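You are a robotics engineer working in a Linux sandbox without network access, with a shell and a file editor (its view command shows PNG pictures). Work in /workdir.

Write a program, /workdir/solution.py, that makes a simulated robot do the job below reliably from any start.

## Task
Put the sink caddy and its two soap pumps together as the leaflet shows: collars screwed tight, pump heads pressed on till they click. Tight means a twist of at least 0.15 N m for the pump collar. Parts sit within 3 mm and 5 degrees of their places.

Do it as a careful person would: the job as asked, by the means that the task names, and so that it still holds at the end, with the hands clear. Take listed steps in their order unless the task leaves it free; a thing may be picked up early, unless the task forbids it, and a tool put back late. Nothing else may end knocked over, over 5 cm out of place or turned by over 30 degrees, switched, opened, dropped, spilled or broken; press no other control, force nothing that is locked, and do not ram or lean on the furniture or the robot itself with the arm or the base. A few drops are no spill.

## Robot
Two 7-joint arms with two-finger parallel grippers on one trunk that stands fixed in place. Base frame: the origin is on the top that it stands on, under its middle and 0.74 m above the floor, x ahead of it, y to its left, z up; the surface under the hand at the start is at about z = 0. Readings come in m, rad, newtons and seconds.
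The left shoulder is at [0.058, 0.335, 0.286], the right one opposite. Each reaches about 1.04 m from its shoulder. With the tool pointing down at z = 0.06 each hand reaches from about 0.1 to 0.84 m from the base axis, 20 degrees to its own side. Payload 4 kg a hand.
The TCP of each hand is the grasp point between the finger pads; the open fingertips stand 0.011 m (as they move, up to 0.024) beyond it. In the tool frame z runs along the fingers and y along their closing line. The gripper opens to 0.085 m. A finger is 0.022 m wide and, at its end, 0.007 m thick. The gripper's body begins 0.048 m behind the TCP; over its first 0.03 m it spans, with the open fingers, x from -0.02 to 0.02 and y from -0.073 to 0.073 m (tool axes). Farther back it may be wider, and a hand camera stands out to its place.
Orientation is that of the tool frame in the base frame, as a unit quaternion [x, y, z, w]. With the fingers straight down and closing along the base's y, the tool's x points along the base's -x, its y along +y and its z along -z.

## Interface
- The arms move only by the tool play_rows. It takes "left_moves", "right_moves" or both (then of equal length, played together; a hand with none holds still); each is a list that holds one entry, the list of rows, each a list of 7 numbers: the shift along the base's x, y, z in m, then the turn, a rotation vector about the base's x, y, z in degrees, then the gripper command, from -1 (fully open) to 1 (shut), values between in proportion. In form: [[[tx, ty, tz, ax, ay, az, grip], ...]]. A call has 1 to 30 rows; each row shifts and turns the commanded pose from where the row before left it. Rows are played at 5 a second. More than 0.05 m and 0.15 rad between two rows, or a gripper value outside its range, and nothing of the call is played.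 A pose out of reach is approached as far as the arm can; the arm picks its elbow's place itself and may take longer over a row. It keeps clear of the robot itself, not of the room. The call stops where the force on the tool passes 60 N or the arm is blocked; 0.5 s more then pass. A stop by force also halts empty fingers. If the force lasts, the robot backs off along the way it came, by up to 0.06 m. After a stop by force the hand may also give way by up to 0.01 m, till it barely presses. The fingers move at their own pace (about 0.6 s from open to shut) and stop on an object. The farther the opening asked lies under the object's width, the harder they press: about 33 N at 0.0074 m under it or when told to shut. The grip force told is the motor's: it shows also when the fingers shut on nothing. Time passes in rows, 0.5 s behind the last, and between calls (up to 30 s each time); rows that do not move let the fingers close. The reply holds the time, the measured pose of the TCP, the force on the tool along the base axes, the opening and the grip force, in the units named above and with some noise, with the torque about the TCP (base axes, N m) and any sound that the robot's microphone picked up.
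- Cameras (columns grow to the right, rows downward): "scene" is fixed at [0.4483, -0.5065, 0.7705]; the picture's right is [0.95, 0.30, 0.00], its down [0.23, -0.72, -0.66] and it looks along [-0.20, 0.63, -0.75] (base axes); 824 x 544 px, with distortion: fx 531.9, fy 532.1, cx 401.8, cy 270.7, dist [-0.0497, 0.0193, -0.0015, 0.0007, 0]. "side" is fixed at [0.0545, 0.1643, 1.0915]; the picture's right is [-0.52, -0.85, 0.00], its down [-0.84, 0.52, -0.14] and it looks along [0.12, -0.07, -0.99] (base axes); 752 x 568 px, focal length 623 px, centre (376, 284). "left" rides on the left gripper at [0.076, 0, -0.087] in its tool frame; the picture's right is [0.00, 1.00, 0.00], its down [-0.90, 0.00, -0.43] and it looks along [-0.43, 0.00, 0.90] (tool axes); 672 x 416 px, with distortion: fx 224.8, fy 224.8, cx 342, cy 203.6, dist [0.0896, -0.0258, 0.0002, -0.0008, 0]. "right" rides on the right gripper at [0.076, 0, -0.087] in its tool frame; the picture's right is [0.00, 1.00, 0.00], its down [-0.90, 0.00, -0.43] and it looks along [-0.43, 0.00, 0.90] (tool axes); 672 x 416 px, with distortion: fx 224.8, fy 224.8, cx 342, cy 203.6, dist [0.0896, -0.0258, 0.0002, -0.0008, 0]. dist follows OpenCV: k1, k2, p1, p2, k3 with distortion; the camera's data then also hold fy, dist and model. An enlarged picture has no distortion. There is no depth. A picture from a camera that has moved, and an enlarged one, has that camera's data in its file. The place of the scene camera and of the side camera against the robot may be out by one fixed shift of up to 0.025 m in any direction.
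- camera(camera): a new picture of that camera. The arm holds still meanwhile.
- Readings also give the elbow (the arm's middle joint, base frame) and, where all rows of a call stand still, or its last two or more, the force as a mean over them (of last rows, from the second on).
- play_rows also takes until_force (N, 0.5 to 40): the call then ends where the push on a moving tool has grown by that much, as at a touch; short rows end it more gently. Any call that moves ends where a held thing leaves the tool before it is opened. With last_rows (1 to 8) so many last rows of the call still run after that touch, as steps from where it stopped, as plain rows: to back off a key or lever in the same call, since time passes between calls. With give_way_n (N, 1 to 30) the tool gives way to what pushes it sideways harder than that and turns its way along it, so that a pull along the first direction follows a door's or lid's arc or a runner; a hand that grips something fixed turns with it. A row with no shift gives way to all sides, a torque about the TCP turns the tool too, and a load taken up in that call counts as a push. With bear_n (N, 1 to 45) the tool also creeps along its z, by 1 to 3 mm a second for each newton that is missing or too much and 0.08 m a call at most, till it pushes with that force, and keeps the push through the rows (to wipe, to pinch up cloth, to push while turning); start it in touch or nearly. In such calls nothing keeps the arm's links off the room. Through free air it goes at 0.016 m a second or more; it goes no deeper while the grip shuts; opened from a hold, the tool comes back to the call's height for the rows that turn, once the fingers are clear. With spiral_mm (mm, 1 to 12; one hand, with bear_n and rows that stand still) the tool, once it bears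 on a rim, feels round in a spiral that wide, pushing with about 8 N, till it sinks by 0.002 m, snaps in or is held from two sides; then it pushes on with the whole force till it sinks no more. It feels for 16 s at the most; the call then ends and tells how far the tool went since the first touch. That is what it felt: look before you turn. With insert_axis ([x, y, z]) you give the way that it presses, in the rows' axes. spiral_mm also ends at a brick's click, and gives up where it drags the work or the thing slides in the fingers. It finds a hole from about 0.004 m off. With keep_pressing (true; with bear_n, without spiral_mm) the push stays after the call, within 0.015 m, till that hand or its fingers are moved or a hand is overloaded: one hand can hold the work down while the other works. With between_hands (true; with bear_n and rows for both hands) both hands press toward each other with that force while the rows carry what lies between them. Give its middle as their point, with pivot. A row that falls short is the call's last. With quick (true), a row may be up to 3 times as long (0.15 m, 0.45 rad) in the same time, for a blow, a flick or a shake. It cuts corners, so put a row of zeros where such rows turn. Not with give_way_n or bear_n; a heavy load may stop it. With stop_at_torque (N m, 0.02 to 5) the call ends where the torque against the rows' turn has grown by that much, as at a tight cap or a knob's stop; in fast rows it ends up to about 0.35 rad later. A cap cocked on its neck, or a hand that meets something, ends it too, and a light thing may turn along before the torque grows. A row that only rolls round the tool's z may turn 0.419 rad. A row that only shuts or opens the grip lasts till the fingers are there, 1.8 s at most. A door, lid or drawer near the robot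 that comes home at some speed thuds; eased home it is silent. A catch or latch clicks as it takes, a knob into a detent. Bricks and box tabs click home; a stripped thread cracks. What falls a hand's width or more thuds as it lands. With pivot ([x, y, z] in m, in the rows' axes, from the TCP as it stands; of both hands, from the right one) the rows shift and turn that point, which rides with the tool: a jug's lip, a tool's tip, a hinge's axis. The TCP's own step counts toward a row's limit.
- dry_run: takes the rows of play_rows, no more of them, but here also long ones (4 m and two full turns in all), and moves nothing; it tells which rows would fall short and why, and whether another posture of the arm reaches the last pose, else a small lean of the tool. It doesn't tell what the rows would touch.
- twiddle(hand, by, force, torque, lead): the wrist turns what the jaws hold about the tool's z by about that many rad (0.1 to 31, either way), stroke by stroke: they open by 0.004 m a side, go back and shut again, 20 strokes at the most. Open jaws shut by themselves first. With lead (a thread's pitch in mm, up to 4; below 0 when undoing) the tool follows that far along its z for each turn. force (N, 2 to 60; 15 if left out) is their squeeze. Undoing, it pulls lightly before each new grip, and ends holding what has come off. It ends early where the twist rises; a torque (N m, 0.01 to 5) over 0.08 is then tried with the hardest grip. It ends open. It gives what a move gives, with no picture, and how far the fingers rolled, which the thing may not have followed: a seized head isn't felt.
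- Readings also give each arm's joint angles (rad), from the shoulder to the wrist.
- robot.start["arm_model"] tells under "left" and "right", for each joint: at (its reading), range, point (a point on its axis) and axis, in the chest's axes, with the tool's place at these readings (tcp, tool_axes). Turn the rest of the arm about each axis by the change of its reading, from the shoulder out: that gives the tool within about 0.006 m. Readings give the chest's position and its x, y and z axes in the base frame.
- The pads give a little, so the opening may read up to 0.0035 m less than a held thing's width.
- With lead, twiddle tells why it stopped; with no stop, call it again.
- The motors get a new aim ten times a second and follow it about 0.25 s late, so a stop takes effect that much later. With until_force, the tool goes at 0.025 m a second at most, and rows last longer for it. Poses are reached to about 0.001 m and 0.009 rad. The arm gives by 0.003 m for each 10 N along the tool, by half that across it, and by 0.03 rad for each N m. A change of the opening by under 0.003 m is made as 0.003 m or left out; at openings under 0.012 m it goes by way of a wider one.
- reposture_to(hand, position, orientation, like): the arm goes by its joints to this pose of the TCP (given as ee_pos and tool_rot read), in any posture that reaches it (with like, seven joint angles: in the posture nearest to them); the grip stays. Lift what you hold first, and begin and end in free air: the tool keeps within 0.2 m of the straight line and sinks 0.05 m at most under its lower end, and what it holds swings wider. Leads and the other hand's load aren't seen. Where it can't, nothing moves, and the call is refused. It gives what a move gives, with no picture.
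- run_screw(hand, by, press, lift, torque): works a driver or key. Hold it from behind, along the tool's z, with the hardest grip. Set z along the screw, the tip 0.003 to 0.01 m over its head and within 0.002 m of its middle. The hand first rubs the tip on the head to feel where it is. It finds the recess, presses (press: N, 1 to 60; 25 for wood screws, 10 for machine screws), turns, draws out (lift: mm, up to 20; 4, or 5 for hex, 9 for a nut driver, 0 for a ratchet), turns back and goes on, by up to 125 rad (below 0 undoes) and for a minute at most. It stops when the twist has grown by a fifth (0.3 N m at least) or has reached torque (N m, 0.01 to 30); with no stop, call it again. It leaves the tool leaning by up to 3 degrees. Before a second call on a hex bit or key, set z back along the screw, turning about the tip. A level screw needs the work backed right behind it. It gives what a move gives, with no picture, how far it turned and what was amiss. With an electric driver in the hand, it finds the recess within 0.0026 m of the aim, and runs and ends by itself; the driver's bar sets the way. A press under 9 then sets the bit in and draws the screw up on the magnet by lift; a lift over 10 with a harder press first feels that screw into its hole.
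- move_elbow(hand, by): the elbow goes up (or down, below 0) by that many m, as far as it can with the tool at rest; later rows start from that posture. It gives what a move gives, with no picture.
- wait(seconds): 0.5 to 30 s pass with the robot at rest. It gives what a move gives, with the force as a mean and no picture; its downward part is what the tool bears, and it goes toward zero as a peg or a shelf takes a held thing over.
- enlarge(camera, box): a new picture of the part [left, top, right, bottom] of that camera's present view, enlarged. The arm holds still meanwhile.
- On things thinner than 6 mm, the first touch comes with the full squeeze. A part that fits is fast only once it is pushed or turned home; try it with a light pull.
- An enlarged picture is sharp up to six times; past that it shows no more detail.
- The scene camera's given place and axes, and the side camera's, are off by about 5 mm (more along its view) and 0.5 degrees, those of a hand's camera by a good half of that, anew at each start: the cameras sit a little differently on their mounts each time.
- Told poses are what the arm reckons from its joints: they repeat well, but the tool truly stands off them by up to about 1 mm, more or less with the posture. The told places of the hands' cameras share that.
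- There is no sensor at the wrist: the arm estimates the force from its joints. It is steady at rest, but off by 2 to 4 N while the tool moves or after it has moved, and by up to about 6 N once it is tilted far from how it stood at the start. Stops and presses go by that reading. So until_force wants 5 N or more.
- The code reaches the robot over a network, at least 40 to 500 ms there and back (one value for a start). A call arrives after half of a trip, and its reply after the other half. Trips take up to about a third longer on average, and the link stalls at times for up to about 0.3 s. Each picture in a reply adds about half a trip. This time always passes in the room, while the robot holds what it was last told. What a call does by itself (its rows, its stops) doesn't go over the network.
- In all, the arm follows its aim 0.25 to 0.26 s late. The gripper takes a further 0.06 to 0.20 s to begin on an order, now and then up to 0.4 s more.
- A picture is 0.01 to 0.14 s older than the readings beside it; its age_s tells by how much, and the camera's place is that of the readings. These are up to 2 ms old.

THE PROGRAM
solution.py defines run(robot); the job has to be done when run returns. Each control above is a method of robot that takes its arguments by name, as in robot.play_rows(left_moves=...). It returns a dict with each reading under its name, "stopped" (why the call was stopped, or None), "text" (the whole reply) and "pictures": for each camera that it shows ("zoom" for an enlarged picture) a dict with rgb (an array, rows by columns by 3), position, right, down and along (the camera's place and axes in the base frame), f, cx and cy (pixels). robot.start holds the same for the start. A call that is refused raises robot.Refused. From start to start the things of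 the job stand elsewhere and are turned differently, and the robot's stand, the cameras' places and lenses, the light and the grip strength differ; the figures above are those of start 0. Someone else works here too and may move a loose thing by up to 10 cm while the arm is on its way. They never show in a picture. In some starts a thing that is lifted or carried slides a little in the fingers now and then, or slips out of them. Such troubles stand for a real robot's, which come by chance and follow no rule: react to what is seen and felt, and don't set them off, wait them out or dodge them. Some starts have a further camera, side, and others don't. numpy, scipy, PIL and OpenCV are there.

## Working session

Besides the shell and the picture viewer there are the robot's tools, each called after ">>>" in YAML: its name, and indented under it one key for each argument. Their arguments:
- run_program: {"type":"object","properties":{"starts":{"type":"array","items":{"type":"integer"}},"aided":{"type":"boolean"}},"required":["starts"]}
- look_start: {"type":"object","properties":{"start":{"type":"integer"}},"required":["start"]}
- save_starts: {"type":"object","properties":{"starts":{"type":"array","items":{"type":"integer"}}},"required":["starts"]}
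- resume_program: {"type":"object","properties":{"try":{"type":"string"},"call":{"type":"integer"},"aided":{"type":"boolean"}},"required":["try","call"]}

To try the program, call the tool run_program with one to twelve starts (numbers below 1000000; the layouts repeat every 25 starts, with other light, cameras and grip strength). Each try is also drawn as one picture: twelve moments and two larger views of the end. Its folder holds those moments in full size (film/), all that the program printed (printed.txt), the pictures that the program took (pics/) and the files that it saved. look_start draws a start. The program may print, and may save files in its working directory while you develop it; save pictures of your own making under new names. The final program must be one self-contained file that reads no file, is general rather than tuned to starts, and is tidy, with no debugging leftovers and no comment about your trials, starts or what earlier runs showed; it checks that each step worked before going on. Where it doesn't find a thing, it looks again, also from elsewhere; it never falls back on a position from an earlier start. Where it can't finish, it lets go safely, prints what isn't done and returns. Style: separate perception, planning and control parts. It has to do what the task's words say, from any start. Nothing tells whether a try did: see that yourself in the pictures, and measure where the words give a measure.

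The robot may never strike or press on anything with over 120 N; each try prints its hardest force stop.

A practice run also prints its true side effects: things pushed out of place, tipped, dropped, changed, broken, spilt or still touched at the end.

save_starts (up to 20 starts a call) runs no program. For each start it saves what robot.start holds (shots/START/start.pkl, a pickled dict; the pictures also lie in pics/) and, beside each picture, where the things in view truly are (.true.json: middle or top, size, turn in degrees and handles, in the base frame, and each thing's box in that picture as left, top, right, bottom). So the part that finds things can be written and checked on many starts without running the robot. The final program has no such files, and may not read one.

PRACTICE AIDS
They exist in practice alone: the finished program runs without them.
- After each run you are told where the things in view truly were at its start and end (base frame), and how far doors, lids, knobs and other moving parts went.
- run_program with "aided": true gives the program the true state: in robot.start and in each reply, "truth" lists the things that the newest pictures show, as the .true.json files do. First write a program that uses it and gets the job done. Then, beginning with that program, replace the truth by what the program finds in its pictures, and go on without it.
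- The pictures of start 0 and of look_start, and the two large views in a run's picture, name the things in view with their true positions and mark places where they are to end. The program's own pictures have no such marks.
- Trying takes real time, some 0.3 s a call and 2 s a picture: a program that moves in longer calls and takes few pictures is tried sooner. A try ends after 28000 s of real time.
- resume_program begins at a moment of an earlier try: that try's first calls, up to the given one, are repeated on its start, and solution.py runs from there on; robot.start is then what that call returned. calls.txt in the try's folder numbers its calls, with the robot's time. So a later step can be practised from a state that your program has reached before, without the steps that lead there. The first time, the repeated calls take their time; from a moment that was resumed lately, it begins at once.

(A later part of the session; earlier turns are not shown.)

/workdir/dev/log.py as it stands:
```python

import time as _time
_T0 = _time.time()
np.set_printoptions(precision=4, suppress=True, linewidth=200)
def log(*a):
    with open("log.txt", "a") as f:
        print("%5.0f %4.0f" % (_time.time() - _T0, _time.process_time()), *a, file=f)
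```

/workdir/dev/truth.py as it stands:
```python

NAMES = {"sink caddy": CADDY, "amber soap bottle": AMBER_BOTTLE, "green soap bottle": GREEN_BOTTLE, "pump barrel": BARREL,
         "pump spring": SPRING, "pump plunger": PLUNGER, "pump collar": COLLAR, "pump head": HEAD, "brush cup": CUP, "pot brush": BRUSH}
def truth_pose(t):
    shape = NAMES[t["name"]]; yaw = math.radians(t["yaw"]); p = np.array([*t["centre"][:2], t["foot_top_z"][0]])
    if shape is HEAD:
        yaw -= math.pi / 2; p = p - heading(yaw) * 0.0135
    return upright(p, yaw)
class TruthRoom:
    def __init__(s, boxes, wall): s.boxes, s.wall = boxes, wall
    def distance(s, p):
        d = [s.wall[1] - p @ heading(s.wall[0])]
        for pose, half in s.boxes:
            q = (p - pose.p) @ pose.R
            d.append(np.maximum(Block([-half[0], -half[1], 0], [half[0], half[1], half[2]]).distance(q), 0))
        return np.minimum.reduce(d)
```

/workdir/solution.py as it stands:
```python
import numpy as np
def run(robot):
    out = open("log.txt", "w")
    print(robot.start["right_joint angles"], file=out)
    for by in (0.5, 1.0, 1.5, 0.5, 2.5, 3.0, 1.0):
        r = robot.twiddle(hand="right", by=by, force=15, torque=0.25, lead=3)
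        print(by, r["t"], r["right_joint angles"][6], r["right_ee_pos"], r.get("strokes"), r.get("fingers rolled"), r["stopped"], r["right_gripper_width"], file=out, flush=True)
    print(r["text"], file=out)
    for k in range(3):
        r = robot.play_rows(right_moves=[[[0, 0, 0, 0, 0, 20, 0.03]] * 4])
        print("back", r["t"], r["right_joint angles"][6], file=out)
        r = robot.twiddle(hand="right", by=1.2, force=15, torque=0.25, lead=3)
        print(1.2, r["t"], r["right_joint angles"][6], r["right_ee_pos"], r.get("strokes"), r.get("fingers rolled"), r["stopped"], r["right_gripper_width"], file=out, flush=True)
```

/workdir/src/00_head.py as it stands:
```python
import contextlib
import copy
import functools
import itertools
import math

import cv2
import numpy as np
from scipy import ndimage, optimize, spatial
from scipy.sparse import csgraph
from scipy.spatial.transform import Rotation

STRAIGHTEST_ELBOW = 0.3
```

View /workdir/tmp/m1.png

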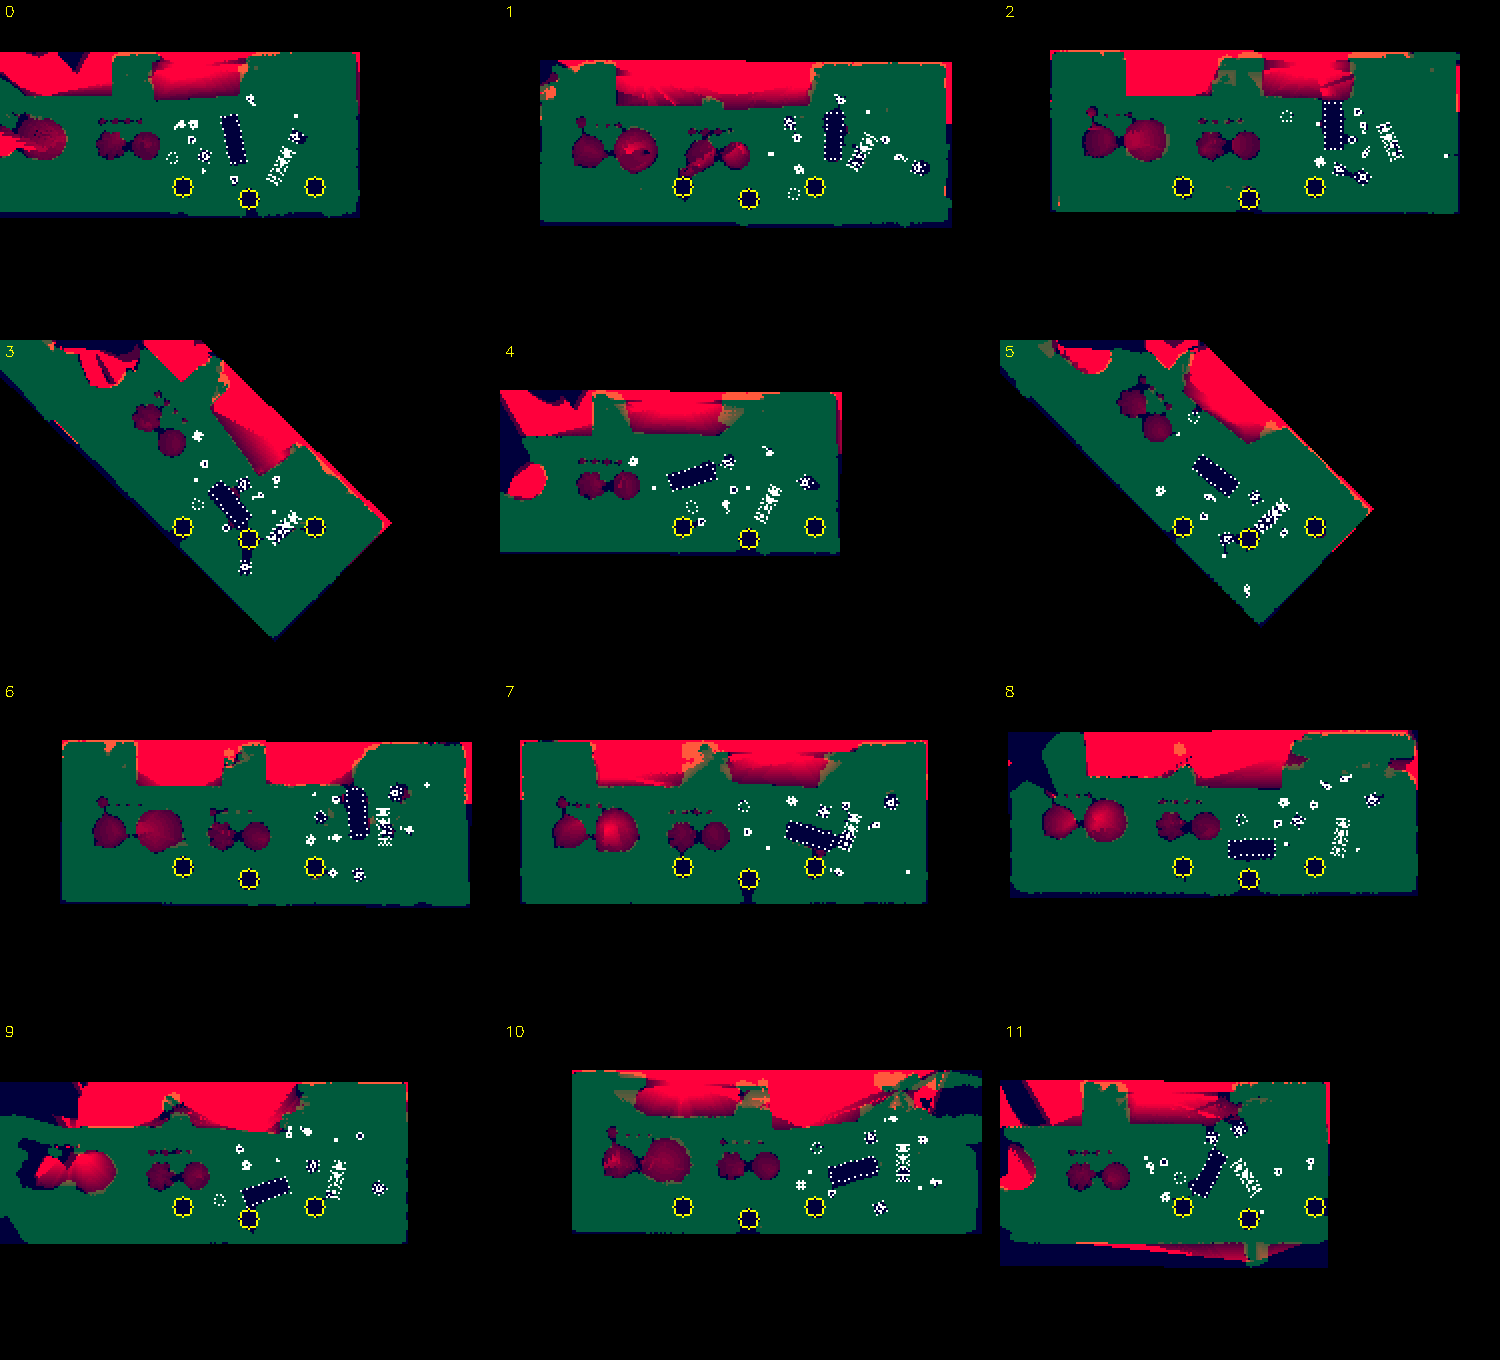

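```bash
cd /workdir; ls; wc -l src/*.py; cat mk.sh
```

```text
camlib.py
dev
devlib.py
devlib2.py
e1.py
e2.py
e3.py
e4.py
e5.py
e6.py
e7.py
kin.py
lay.py
mk.sh
mont.py
pics
runs
shots
solution.py
src
start0
tmp
    13 src/00_head.py
   155 src/10_geometry.py
   258 src/20_shapes.py
    98 src/30_world.py
   211 src/40_pictures.py
   208 src/45_matching.py
    64 src/47_search.py
   158 src/50_eyes.py
   326 src/60_planning.py
   125 src/62_leaflet.py
    63 src/65_views.py
   144 src/70_control.py
   240 src/73_handling.py
   170 src/75_job.py
  2233 total
#!/bin/bash
cat src/00_head.py dev/log.py src/[1-7]*.py dev/truth.py "$@" > solution.py
```

```bash
cd /workdir; cat src/00_head.py src/10_geometry.py src/20_shapes.py
```

```text
import contextlib
import copy
import functools
import itertools
import math

import cv2
import numpy as np
from scipy import ndimage, optimize, spatial
from scipy.sparse import csgraph
from scipy.spatial.transform import Rotation

STRAIGHTEST_ELBOW = 0.3
# ======================================================================================
# Geometry
# ======================================================================================

UP = np.array([0.0, 0.0, 1.0])
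FINGERS_DOWN = np.diag([-1.0, 1.0, -1.0])


def turn(axis, angle):
    """Rotation matrices about one axis by one angle or by an array of angles."""
    return Rotation.from_rotvec(np.multiply.outer(angle, np.asarray(axis, float))).as_matrix()


def heading(angle):
    return np.array([math.cos(angle), math.sin(angle), 0.0])


def wrap(angle, period=2 * math.pi):
    return (angle + period / 2) % period - period / 2


def unit(v):
    return v / np.maximum(np.linalg.norm(v, axis=-1, keepdims=True), 1e-12)


class Pose:
    """A rigid transform: rotation matrix R and position p."""

    def __init__(self, p=(0.0, 0.0, 0.0), R=None):
        self.p = np.array(p, float)
        self.R = np.eye(3) if R is None else np.array(R, float)

    def __matmul__(self, other):
        return Pose(self.p + self.R @ other.p, self.R @ other.R)

    def inverse(self):
        return Pose(-self.R.T @ self.p, self.R.T)

    def apply(self, points):
        return np.asarray(points, float) @ self.R.T + self.p

    def shifted(self, shift):
        return Pose(self.p + shift, self.R)

    def raised(self, height):
        return self.shifted(UP * height)

    def spun(self, angle):
        """Turned about its own z axis."""
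        return Pose(self.p, self.R @ turn(UP, angle))

    def step_to(self, other):
        """The shift and the rotation vector that lead to the other pose."""
        return other.p - self.p, Rotation.from_matrix(other.R @ self.R.T).as_rotvec()

    @property
    def yaw(self):
        return math.atan2(self.R[1, 0] - self.R[0, 1], self.R[0, 0] + self.R[1, 1])

    @property
    def lean(self):
        return math.acos(np.clip(self.R[2, 2], -1, 1))


def upright(p, yaw=0.0):
    return Pose(p, turn(UP, yaw))


def tool_axes(camera_side, pitch=0.0):
    """Fingers down with the camera toward `camera_side`; a pitch over 0 leans the wrist that way."""
    return turn(UP, camera_side + math.pi) @ FINGERS_DOWN @ turn([0, 1, 0], -pitch)


# ======================================================================================
# Arm kinematics
# ======================================================================================

class Kinematics:
    """One arm, built from the robot's own description; works on batches of poses."""

    def __init__(self, start, side):
        model = start["arm_model"][side]
        chest = Pose(start["chest position"], np.array(start["chest axes"]).T)
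        self.at = np.array(model["at"])
        self.limits = np.array(model["range"])
        self.points = chest.apply(model["point"])
        self.axes = unit(np.array(model["axis"]) @ chest.R.T)
        self.tcp = Pose(start[side + "_ee_pos"], Rotation.from_quat(start[side + "_tool_rot"]).as_matrix())
        self.shoulder = np.array([*self.points[0, :2], self.points[1, 2]])
        self.upper = np.linalg.norm(self.points[3] - self.points[1])
        self.fore = np.linalg.norm(self.points[5] - self.points[3])
        self.hand = np.linalg.norm(self.tcp.p - self.points[5])
        self.rest = self.forward(np.array([[0, 0.5, 0, 1.3, 0, math.pi - 1.8, 0]]))

    def forward(self, q):
        """Tool positions, tool axes, joint points and joint axes for rows of joint angles."""
        R, p = np.tile(np.eye(3), (len(q), 1, 1)), np.zeros((len(q), 3))
        points, axes = [], []
        for j in range(7):
            points.append(p + R @ self.points[j])
            axes.append(R @ self.axes[j])
            R = R @ turn(self.axes[j], q[:, j] - self.at[j])
            p = points[-1] - R @ self.points[j]
        return p + R @ self.tcp.p, R @ self.tcp.R, np.stack(points, 1), np.stack(axes, 1)

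    def _guess(self, p, R):
        """Joint angles of an arm without offsets whose elbow stands straight up."""
        _, rest_R, rest_points, rest_axes = (x[0] for x in self.rest)
        reach = p - R[:, :, 2] * self.hand - self.shoulder
        span = np.clip(np.linalg.norm(reach, axis=1), self.upper - self.fore + 0.02, self.upper + self.fore - 0.004)
        q = np.zeros((len(p), 7))
        ahead = rest_points[5] - self.shoulder
        azimuth = np.arctan2(reach[:, 1], reach[:, 0]) - math.atan2(ahead[1], ahead[0])
        q[:, 0] = wrap(azimuth * rest_axes[0, 2])
        q[:, 3] = np.arccos((span ** 2 - self.upper ** 2 - self.fore ** 2) / (2 * self.upper * self.fore))
        q[:, 1] = (np.arctan2(np.hypot(reach[:, 0], reach[:, 1]), reach[:, 2])
                   - np.arctan2(self.fore * np.sin(q[:, 3]), self.upper + self.fore * np.cos(q[:, 3])))
        _, straight, _, axes = self.forward(q)
        frame = np.stack([np.cross(axes[:, 5], axes[:, 4]), axes[:, 5], axes[:, 4]], 2)
        M = frame.transpose(0, 2, 1) @ R @ straight.transpose(0, 2, 1) @ frame
        q[:, 4] = np.arctan2(M[:, 1, 2], M[:, 0, 2])
        q[:, 5] = np.arccos(np.clip(M[:, 2, 2], -1, 1))
        q[:, 6] = np.arctan2(M[:, 2, 1], -M[:, 2, 0]) * np.sign(np.sum(axes[:, 4] * axes[:, 6], 1))
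        return q

    def _approach(self, q, p, R, free):
        """Moves the free joints by the least step toward these tool poses; gives the error before it."""
        at, axes_now, points, axes = self.forward(q)
        error = np.c_[p - at, Rotation.from_matrix(R @ axes_now.transpose(0, 2, 1)).as_rotvec()]
        J = np.concatenate([np.cross(axes, at[:, None] - points), axes], 2)[:, free]
        step = np.linalg.solve(J @ J.transpose(0, 2, 1) + 1e-5 * np.eye(len(free)), J @ error[..., None])
        q[:, free] += np.clip(step[..., 0], -0.3, 0.3)
        return np.linalg.norm(error, axis=1)

    def inverse(self, p, R):
        """Elbow-up joint angles for tool poses, and their room to the joint limits (under 0: no reach)."""
        q = self._guess(p, R)
        for _ in range(5):
            error = self._approach(q, p, R, [0, 1, 3, 4, 5, 6])
        q = wrap(q)
        room = np.minimum(q - self.limits[:, 0], self.limits[:, 1] - q)
        room[:, 3] = np.minimum(room[:, 3], q[:, 3] - STRAIGHTEST_ELBOW)
        return q, np.where(error < 0.002, room.min(1), -1.0)

    def drift(self, path):
        """How far the joints would stray from a path of joint angles if only the tool were led along it."""
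        q, strayed = path[:1].copy(), 0.0
        for wanted, p, R in zip(path, *self.forward(path)[:2]):
            self._approach(q, p[None], R[None], list(range(7)))
            strayed = np.abs(q[0] - wanted).max()
        return strayed

    def solve(self, pose):
        q, room = self.inverse(pose.p[None], pose.R[None])
        return q[0], room[0]


# ======================================================================================
# Shapes of the parts and of the robot
# ======================================================================================

BALL = unit(np.array([step for step in itertools.product((-1, 0, 1), repeat=3) if any(step)], float))
FOOT, SIDE, TOP = (0, 0, -1), (1, 0, 0), (0, 0, 1)


def outside(*excess):
    """Signed distance to a convex solid, from the distances past each of its bounds."""
    return np.sqrt(sum(np.maximum(e, 0) ** 2 for e in excess)) + np.minimum(functools.reduce(np.maximum, excess), 0)


def stations(length, spacing):
    """Evenly spread shares of a line of this length."""
    count = max(2, round(length / spacing))
    return (np.arange(count) + 0.5) / count


class Drum:
    """A round section about the z axis, whose radius goes from `radius` at its foot to `top`."""

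    def __init__(self, low, high, radius, top=None):
        self.low, self.high, self.radius, self.top = low, high, radius, top or radius
        self.taper = (self.radius - self.top) / (high - low)

    def distance(self, p):
        radius = self.radius - self.taper * np.clip(p[..., 2] - self.low, 0, self.high - self.low)
        return outside((np.hypot(p[..., 0], p[..., 1]) - radius) / math.hypot(1, self.taper),
                       np.abs(p[..., 2] - (self.low + self.high) / 2) - (self.high - self.low) / 2)

    def ring(self, angles, share):
        radius = self.radius + share * (self.top - self.radius)
        return np.stack(np.broadcast_arrays(radius * np.cos(angles), radius * np.sin(angles),
                                            self.low + share * (self.high - self.low)), -1)

    def corners(self, count=8):
        shares = np.linspace(0, 1, 2 + int((self.high - self.low) / 0.025))
        return self.ring(np.arange(count)[:, None] * 2 * math.pi / count, shares).reshape(-1, 3)

    def hull(self):
        return self.corners(24)

    def lines(self, eye, spacing, hollow=False):
        """Points, directions and crispness along the lines that the solid can show to an eye."""
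        for share, radius in ((0, self.radius), (1, self.top)):
            angles = 2 * math.pi * stations(2 * math.pi * radius, min(spacing, radius / 2))
            yield self.ring(angles, share), np.c_[-np.sin(angles), np.cos(angles), 0 * angles], 1 + hollow * share
        grazing = (self.radius - self.taper * (eye[2] - self.low)) / max(math.hypot(*eye[:2]), 1e-9)
        if abs(grazing) < 0.98 and not hollow:
            for side in (-1, 1):
                angle = math.atan2(eye[1], eye[0]) + side * math.acos(grazing)
                yield (self.ring(angle, stations(self.high - self.low, spacing)),
                       unit(self.ring(angle, 1) - self.ring(angle, 0)), 1)


class Block:
    """A box between two opposite corners, with its edges rounded by `rounding`."""

    def __init__(self, low, high, rounding=0.0):
        self.low, self.high, self.rounding = np.array(low, float), np.array(high, float), rounding
        self.middle, self.half = (self.low + self.high) / 2, (self.high - self.low) / 2 - rounding

    def distance(self, p):
        return outside(*(np.abs(p[..., k] - self.middle[k]) - self.half[k] for k in range(3))) - self.rounding

    def hull(self):
        return (self.middle + self.half * np.sign(BALL[np.all(BALL != 0, 1), None]) + self.rounding * BALL).reshape(-1, 3)

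    def corners(self):
        steps = [np.linspace(a, b, 2 + int((b - a) / 0.03)) for a, b in zip(self.low, self.high)]
        grid = np.stack(np.meshgrid(*steps), -1).reshape(-1, 3)
        return grid[((grid == self.low) | (grid == self.high)).sum(1) >= 2]

    def lines(self, eye, spacing, hollow=False):
        for axis, along in enumerate(np.eye(3)):
            for signs in ((1, 1), (1, -1), (-1, 1), (-1, -1)):
                corner = np.insert(np.array(signs, float), axis, 0)
                core = self.middle + corner * self.half
                toward = (eye - core) * np.abs(corner)
                normal = unit(np.cross(along, toward))
                normal = normal * np.sign(normal @ corner) + toward * self.rounding / (toward @ toward)
                grazed = np.all(normal * corner >= 0)
                shares = 2 * stations(2 * self.half[axis], spacing) - 1
                points = core + self.rounding * unit(normal if grazed else corner) + np.outer(shares, along * self.half)
                yield points, along, 1 + (hollow and corner[2] > 0) if grazed or not self.rounding else 0


class Placed:
    """A solid moved to a pose."""

    def __init__(self, solid, pose):
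        self.solid, self.pose = solid, pose

    def distance(self, p):
        return self.solid.distance((p - self.pose.p) @ self.pose.R)

    def hull(self):
        return self.pose.apply(self.solid.hull())

    def corners(self):
        return self.pose.apply(self.solid.corners())

    def lines(self, eye, spacing, hollow=False):
        for points, along, crispness in self.solid.lines(self.pose.inverse().apply(eye), spacing, hollow):
            yield self.pose.apply(points), along @ self.pose.R.T, crispness


def turned(*profile):
    """The drums of a turned form, from (height, radius) pairs in millimetres."""
    return [Drum(a[0] / 1000, b[0] / 1000, a[1] / 1000, b[1] / 1000) for a, b in zip(profile, profile[1:]) if b[0] > a[0]]


class Shape:
    """A kind of part, standing on the origin of its own frame.

    `pieces` gives its solids by colour and `hollows` what is cut out of them. `repeats` is how often it
    looks the same in one turn about z (0: it is round). The fingers take it across `width`, reaching
    down to one of the heights in `holds`. It can lie on the table with one of `undersides` pointing down.
    """

    def __init__(self, name, pieces, hollows=(), repeats=0, width=None, holds=(), undersides=(FOOT,)):
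        self.name, self.hollows, self.repeats, self.width, self.holds = name, hollows, repeats, width, holds
        self.undersides = undersides
        self.solids = [solid for solids in pieces.values() for solid in solids]
        self.colours = [colour for colour, solids in pieces.items() for _ in solids]
        self.hulls = [solid.hull() for solid in self.solids]
        self.corners = np.unique(np.concatenate([solid.corners() for solid in self.solids]).round(5), axis=0)
        self.height = self.corners[:, 2].max()
        self.middle = UP * self.height / 2
        self.extent = np.linalg.norm(self.corners - self.middle, axis=1).max() + 0.002

    def distance(self, p):
        return functools.reduce(np.minimum, (solid.distance(p) for solid in self.solids))

    def contains(self, p, depth=0.0002):
        inside = self.distance(p) < -depth
        for hollow in self.hollows:
            inside[inside] = hollow.distance(p[inside] - UP * depth) > depth
        return inside

    def turns(self, count=36):
        """The turns about z that leave the part looking the same."""
        return np.arange(self.repeats or count) * 2 * math.pi / (self.repeats or count)

    def rests(self):
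        """The poses in which it rests on the table with its middle over the origin."""
        turns = [Rotation.align_vectors([-UP], [down])[0].as_matrix() for down in self.undersides]
        return [Pose([*-(R @ self.middle)[:2], -(np.concatenate(self.hulls) @ R[2]).min()], R) for R in turns]

    def flesh(self):
        """For each colour, a few points spread through the pieces of that colour that no other colour covers."""
        points = np.random.default_rng(0).uniform(self.corners.min(0), self.corners.max(0), (20000, 3))
        within = {colour: np.min([s.distance(points) for s, c in zip(self.solids, self.colours) if c == colour], 0)
                  for colour in self.colours}
        covered = np.sum([distance < 0.006 for distance in within.values()], 0) > 1
        flesh = {colour: points[(distance < -0.0015) & ~covered][:12] for colour, distance in within.items()}
        return {colour: points for colour, points in flesh.items() if len(points)}


class Group(Shape):
    """Several shapes that stand together, each at its pose."""

    def __init__(self, members, repeats):
        self.members, pieces = members, {}
        for shape, pose in members:
            for colour, solid in zip(shape.colours, shape.solids):
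                pieces.setdefault(colour, []).append(Placed(solid, pose))
        hollows = [Placed(hollow, pose) for shape, pose in members for hollow in shape.hollows]
        super().__init__(members[0][0].name, pieces, hollows, repeats=repeats)

    def contains(self, p, depth=0.0002):
        return np.any([shape.contains((p - pose.p) @ pose.R, depth) for shape, pose in self.members], 0)


def bottle(colour):
    body = Block((-0.0261, -0.0261, 0), (0.0261, 0.0261, 0.086), 0.0045)
    return Shape(colour + " bottle", {colour: [body, *turned((86, 12), (92, 12), (93, 13.1), (103, 13.1), (104, 12))]},
                 turned((70, 9.7), (104, 9.7)), repeats=4, width=0.052, holds=(0.060, 0.048), undersides=(FOOT, SIDE))


POCKET = 0.076
CADDY = Shape("caddy", {"grey": [Block((-0.116, -0.04, 0), (0.116, 0.04, 0.036), 0.004)]},
              [Block((x - 0.027, -0.027, 0.008), (x + 0.027, 0.027, 0.036)) for x in (-POCKET, POCKET)]
              + turned((8, 27), (36, 27)), repeats=2, width=0.08, holds=(0.008,))
AMBER_BOTTLE = bottle("amber")
GREEN_BOTTLE = bottle("green")
BARREL = Shape("barrel", {"white": turned((0, 2.55), (55, 2.55), (62, 8.7), (94.5, 8.7), (94.5, 12.5), (96.6, 12.5),
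                                          (96.6, 8.65), (107.3, 8.65))},
               turned((64, 6.6), (107.3, 6.6)), width=0.0175, holds=(0.099,), undersides=((1, 0, -0.105),))
SPRING = Shape("spring", {"steel": turned((0, 5.8), (25.5, 5.8))}, turned((0, 5), (25.5, 5)),
               width=0.012, holds=(0.014,), undersides=(FOOT, SIDE))
PLUNGER = Shape("plunger", {"white": turned((0, 6.2), (11.8, 6.2)), "black": turned((11.8, 4), (53.4, 4), (54.3, 3.1))},
                width=0.008, holds=(0.030, 0.039), undersides=(FOOT, (1, 0, 0.05)))
COLLAR = Shape("collar", {"black": turned((0, 16.6), (16, 16.6), (16, 16.2), (26.3, 16.2), (30, 14))},
               turned((0, 14), (28, 14), (28, 4.65), (30, 4.65)), width=0.033, holds=(0.008,), undersides=(FOOT, SIDE, TOP))
HEAD = Shape("head", {"black": [*turned((0, 11), (11.5, 11), (15.6, 13), (22, 13), (23.7, 11.55)),
                                Block((0.008, -0.0039, 0.0154), (0.04, 0.0039, 0.0222), 0.0012)]},
             turned((0, 4.2), (11, 4.2)), repeats=1, width=0.026, holds=(0.004,),
             undersides=(FOOT, TOP, (0.23, 0.97, -0.13), (0.23, -0.97, -0.13)))
CUP = Shape("cup", {"mirror": turned((0, 26), (47.6, 26))}, turned((2, 24.2), (47.6, 24.2)),
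            width=0.052, holds=(0.032,), undersides=(FOOT, SIDE, TOP))
BRUSH = Shape("brush", {"wood": turned((0, 21.4), (28, 18.6), (28, 21), (37.2, 21), (43.8, 10.8), (56.2, 10.8),
                                       (63.3, 16.5), (72.5, 16.5), (80, 12))},
              width=0.0325, holds=(0.058,), undersides=(FOOT, (1, 0, 0.05)))
STAND = Shape("stand", {"wood": [Block((-0.09, -0.03, 0), (0.09, 0.03, 0.01)), Block((0, -0.022, 0), (0.088, 0.022, 0.076)),
                                 Block((-0.084, -0.022, 0), (-0.004, 0.022, 0.024))]}, repeats=1)
STAND_SEATS = [(BARREL, Pose((0.022, 0, 0.018))), (BARREL, Pose((0.0665, 0, 0.018))),
               (PLUNGER, Pose((-0.0245, 0, 0.014))), (PLUNGER, Pose((-0.0645, 0, 0.014)))]
FULL_STAND = Group([(STAND, Pose()), *STAND_SEATS], repeats=1)

WIDEST_OPENING = 0.085
FINGERTIP_BALLS = 10
PAD_EDGES = np.array([
    [(11, 49.0, -25.5), (11, 49.0, 4.5)], [(11, 44.0, -25.5), (11, 44.0, 4.5)], [(11, 42.5, -25.5), (11, 42.5, 4.5)],
    [(-11, 42.5, -23.0), (-11, 42.5, 4.5)], [(-5, 42.5, 11.0), (5, 42.5, 11.0)], [(10, 42.5, -26.5), (-2, 42.5, -26.5)],
    [(11, 44.2, -26.5), (11, 48.6, -26.5)], [(11, 43.0, 7.45), (11, 48.0, 7.45)]]) / 1000


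def fingertip(opening):
    """How far the fingertips stand beyond the TCP at this opening."""
    return 0.0244 - 0.057 * (1 - math.sqrt(1 - ((opening / 2 - 0.006) / 0.057) ** 2))


def hand_balls(opening):
    """Balls (x, y, z, radius, least gap) in the tool frame that cover the hand, the fingertips first."""
    tip, y = fingertip(opening), opening / 2
    elbow = (0.060 + 0.08 * opening, -0.063 - 0.34 * opening)
    ends, balls = [], [(0, 0, -0.069, 0.02, 0.003), (0, 0, -0.115, 0.04, 0.006), (0.08, 0, -0.099, 0.024, 0.006),
                       (0.05, 0, -0.11, 0.02, 0.006), (-0.046, 0, -0.105, 0.024, 0.004)]
    balls += [(0, 0, z, 0.045, 0.008) for z in (-0.15, -0.19, -0.23, -0.27)]
    for side in (-1, 1):
        ends += [(x, side * (y + 0.0035), tip - 0.0035, 0.0035, 0.0007) for x in (-0.0075, 0, 0.0075)]
        balls += [(0, side * 0.025, -0.08, 0.02, 0.003), (0.06, side * 0.025, -0.153, 0.026, 0.006)]
        for x in (-1, 1):
            ends += [(x * 0.005, side * (y + 0.007), tip - 0.013, 0.007, 0.001)]
            balls += [(x * 0.005, side * (y + 0.007), tip - back, 0.007, 0.001) for back in (0.023, 0.033)]
            balls += [(x * 0.01, side * (y + 0.02), tip - 0.046, 0.012, 0.002),
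                      (x * 0.008, side * (y / 2 + 0.01), -0.045, 0.012, 0.002),
                      (x * 0.008, side * (y + 0.02 + elbow[0]) / 2, (tip - 0.046 + elbow[1]) / 2, 0.012, 0.002),
                      (x * 0.008, side * (elbow[0] - 0.003), elbow[1], 0.012, 0.002)]
    return np.array(ends + balls)


def rod_distance(p, a, b):
    """Distance to the line from a to b."""
    a, along = np.asarray(a, float), np.subtract(b, a)
    share = np.clip((p - a) @ along / (along @ along), 0, 1)
    return np.linalg.norm(p - a - share[..., None] * along, axis=-1)


TRUNK = Shape("trunk", {"grey": [Drum(0, 0.085, 0.05), Block((-0.115, -0.03, 0.08), (0.07, 0.03, 0.13))]})
MAST = ((0, 0, 0.1), (-0.215, 0, 1.0), 0.018)
LINK_RADIUS = 0.047
```

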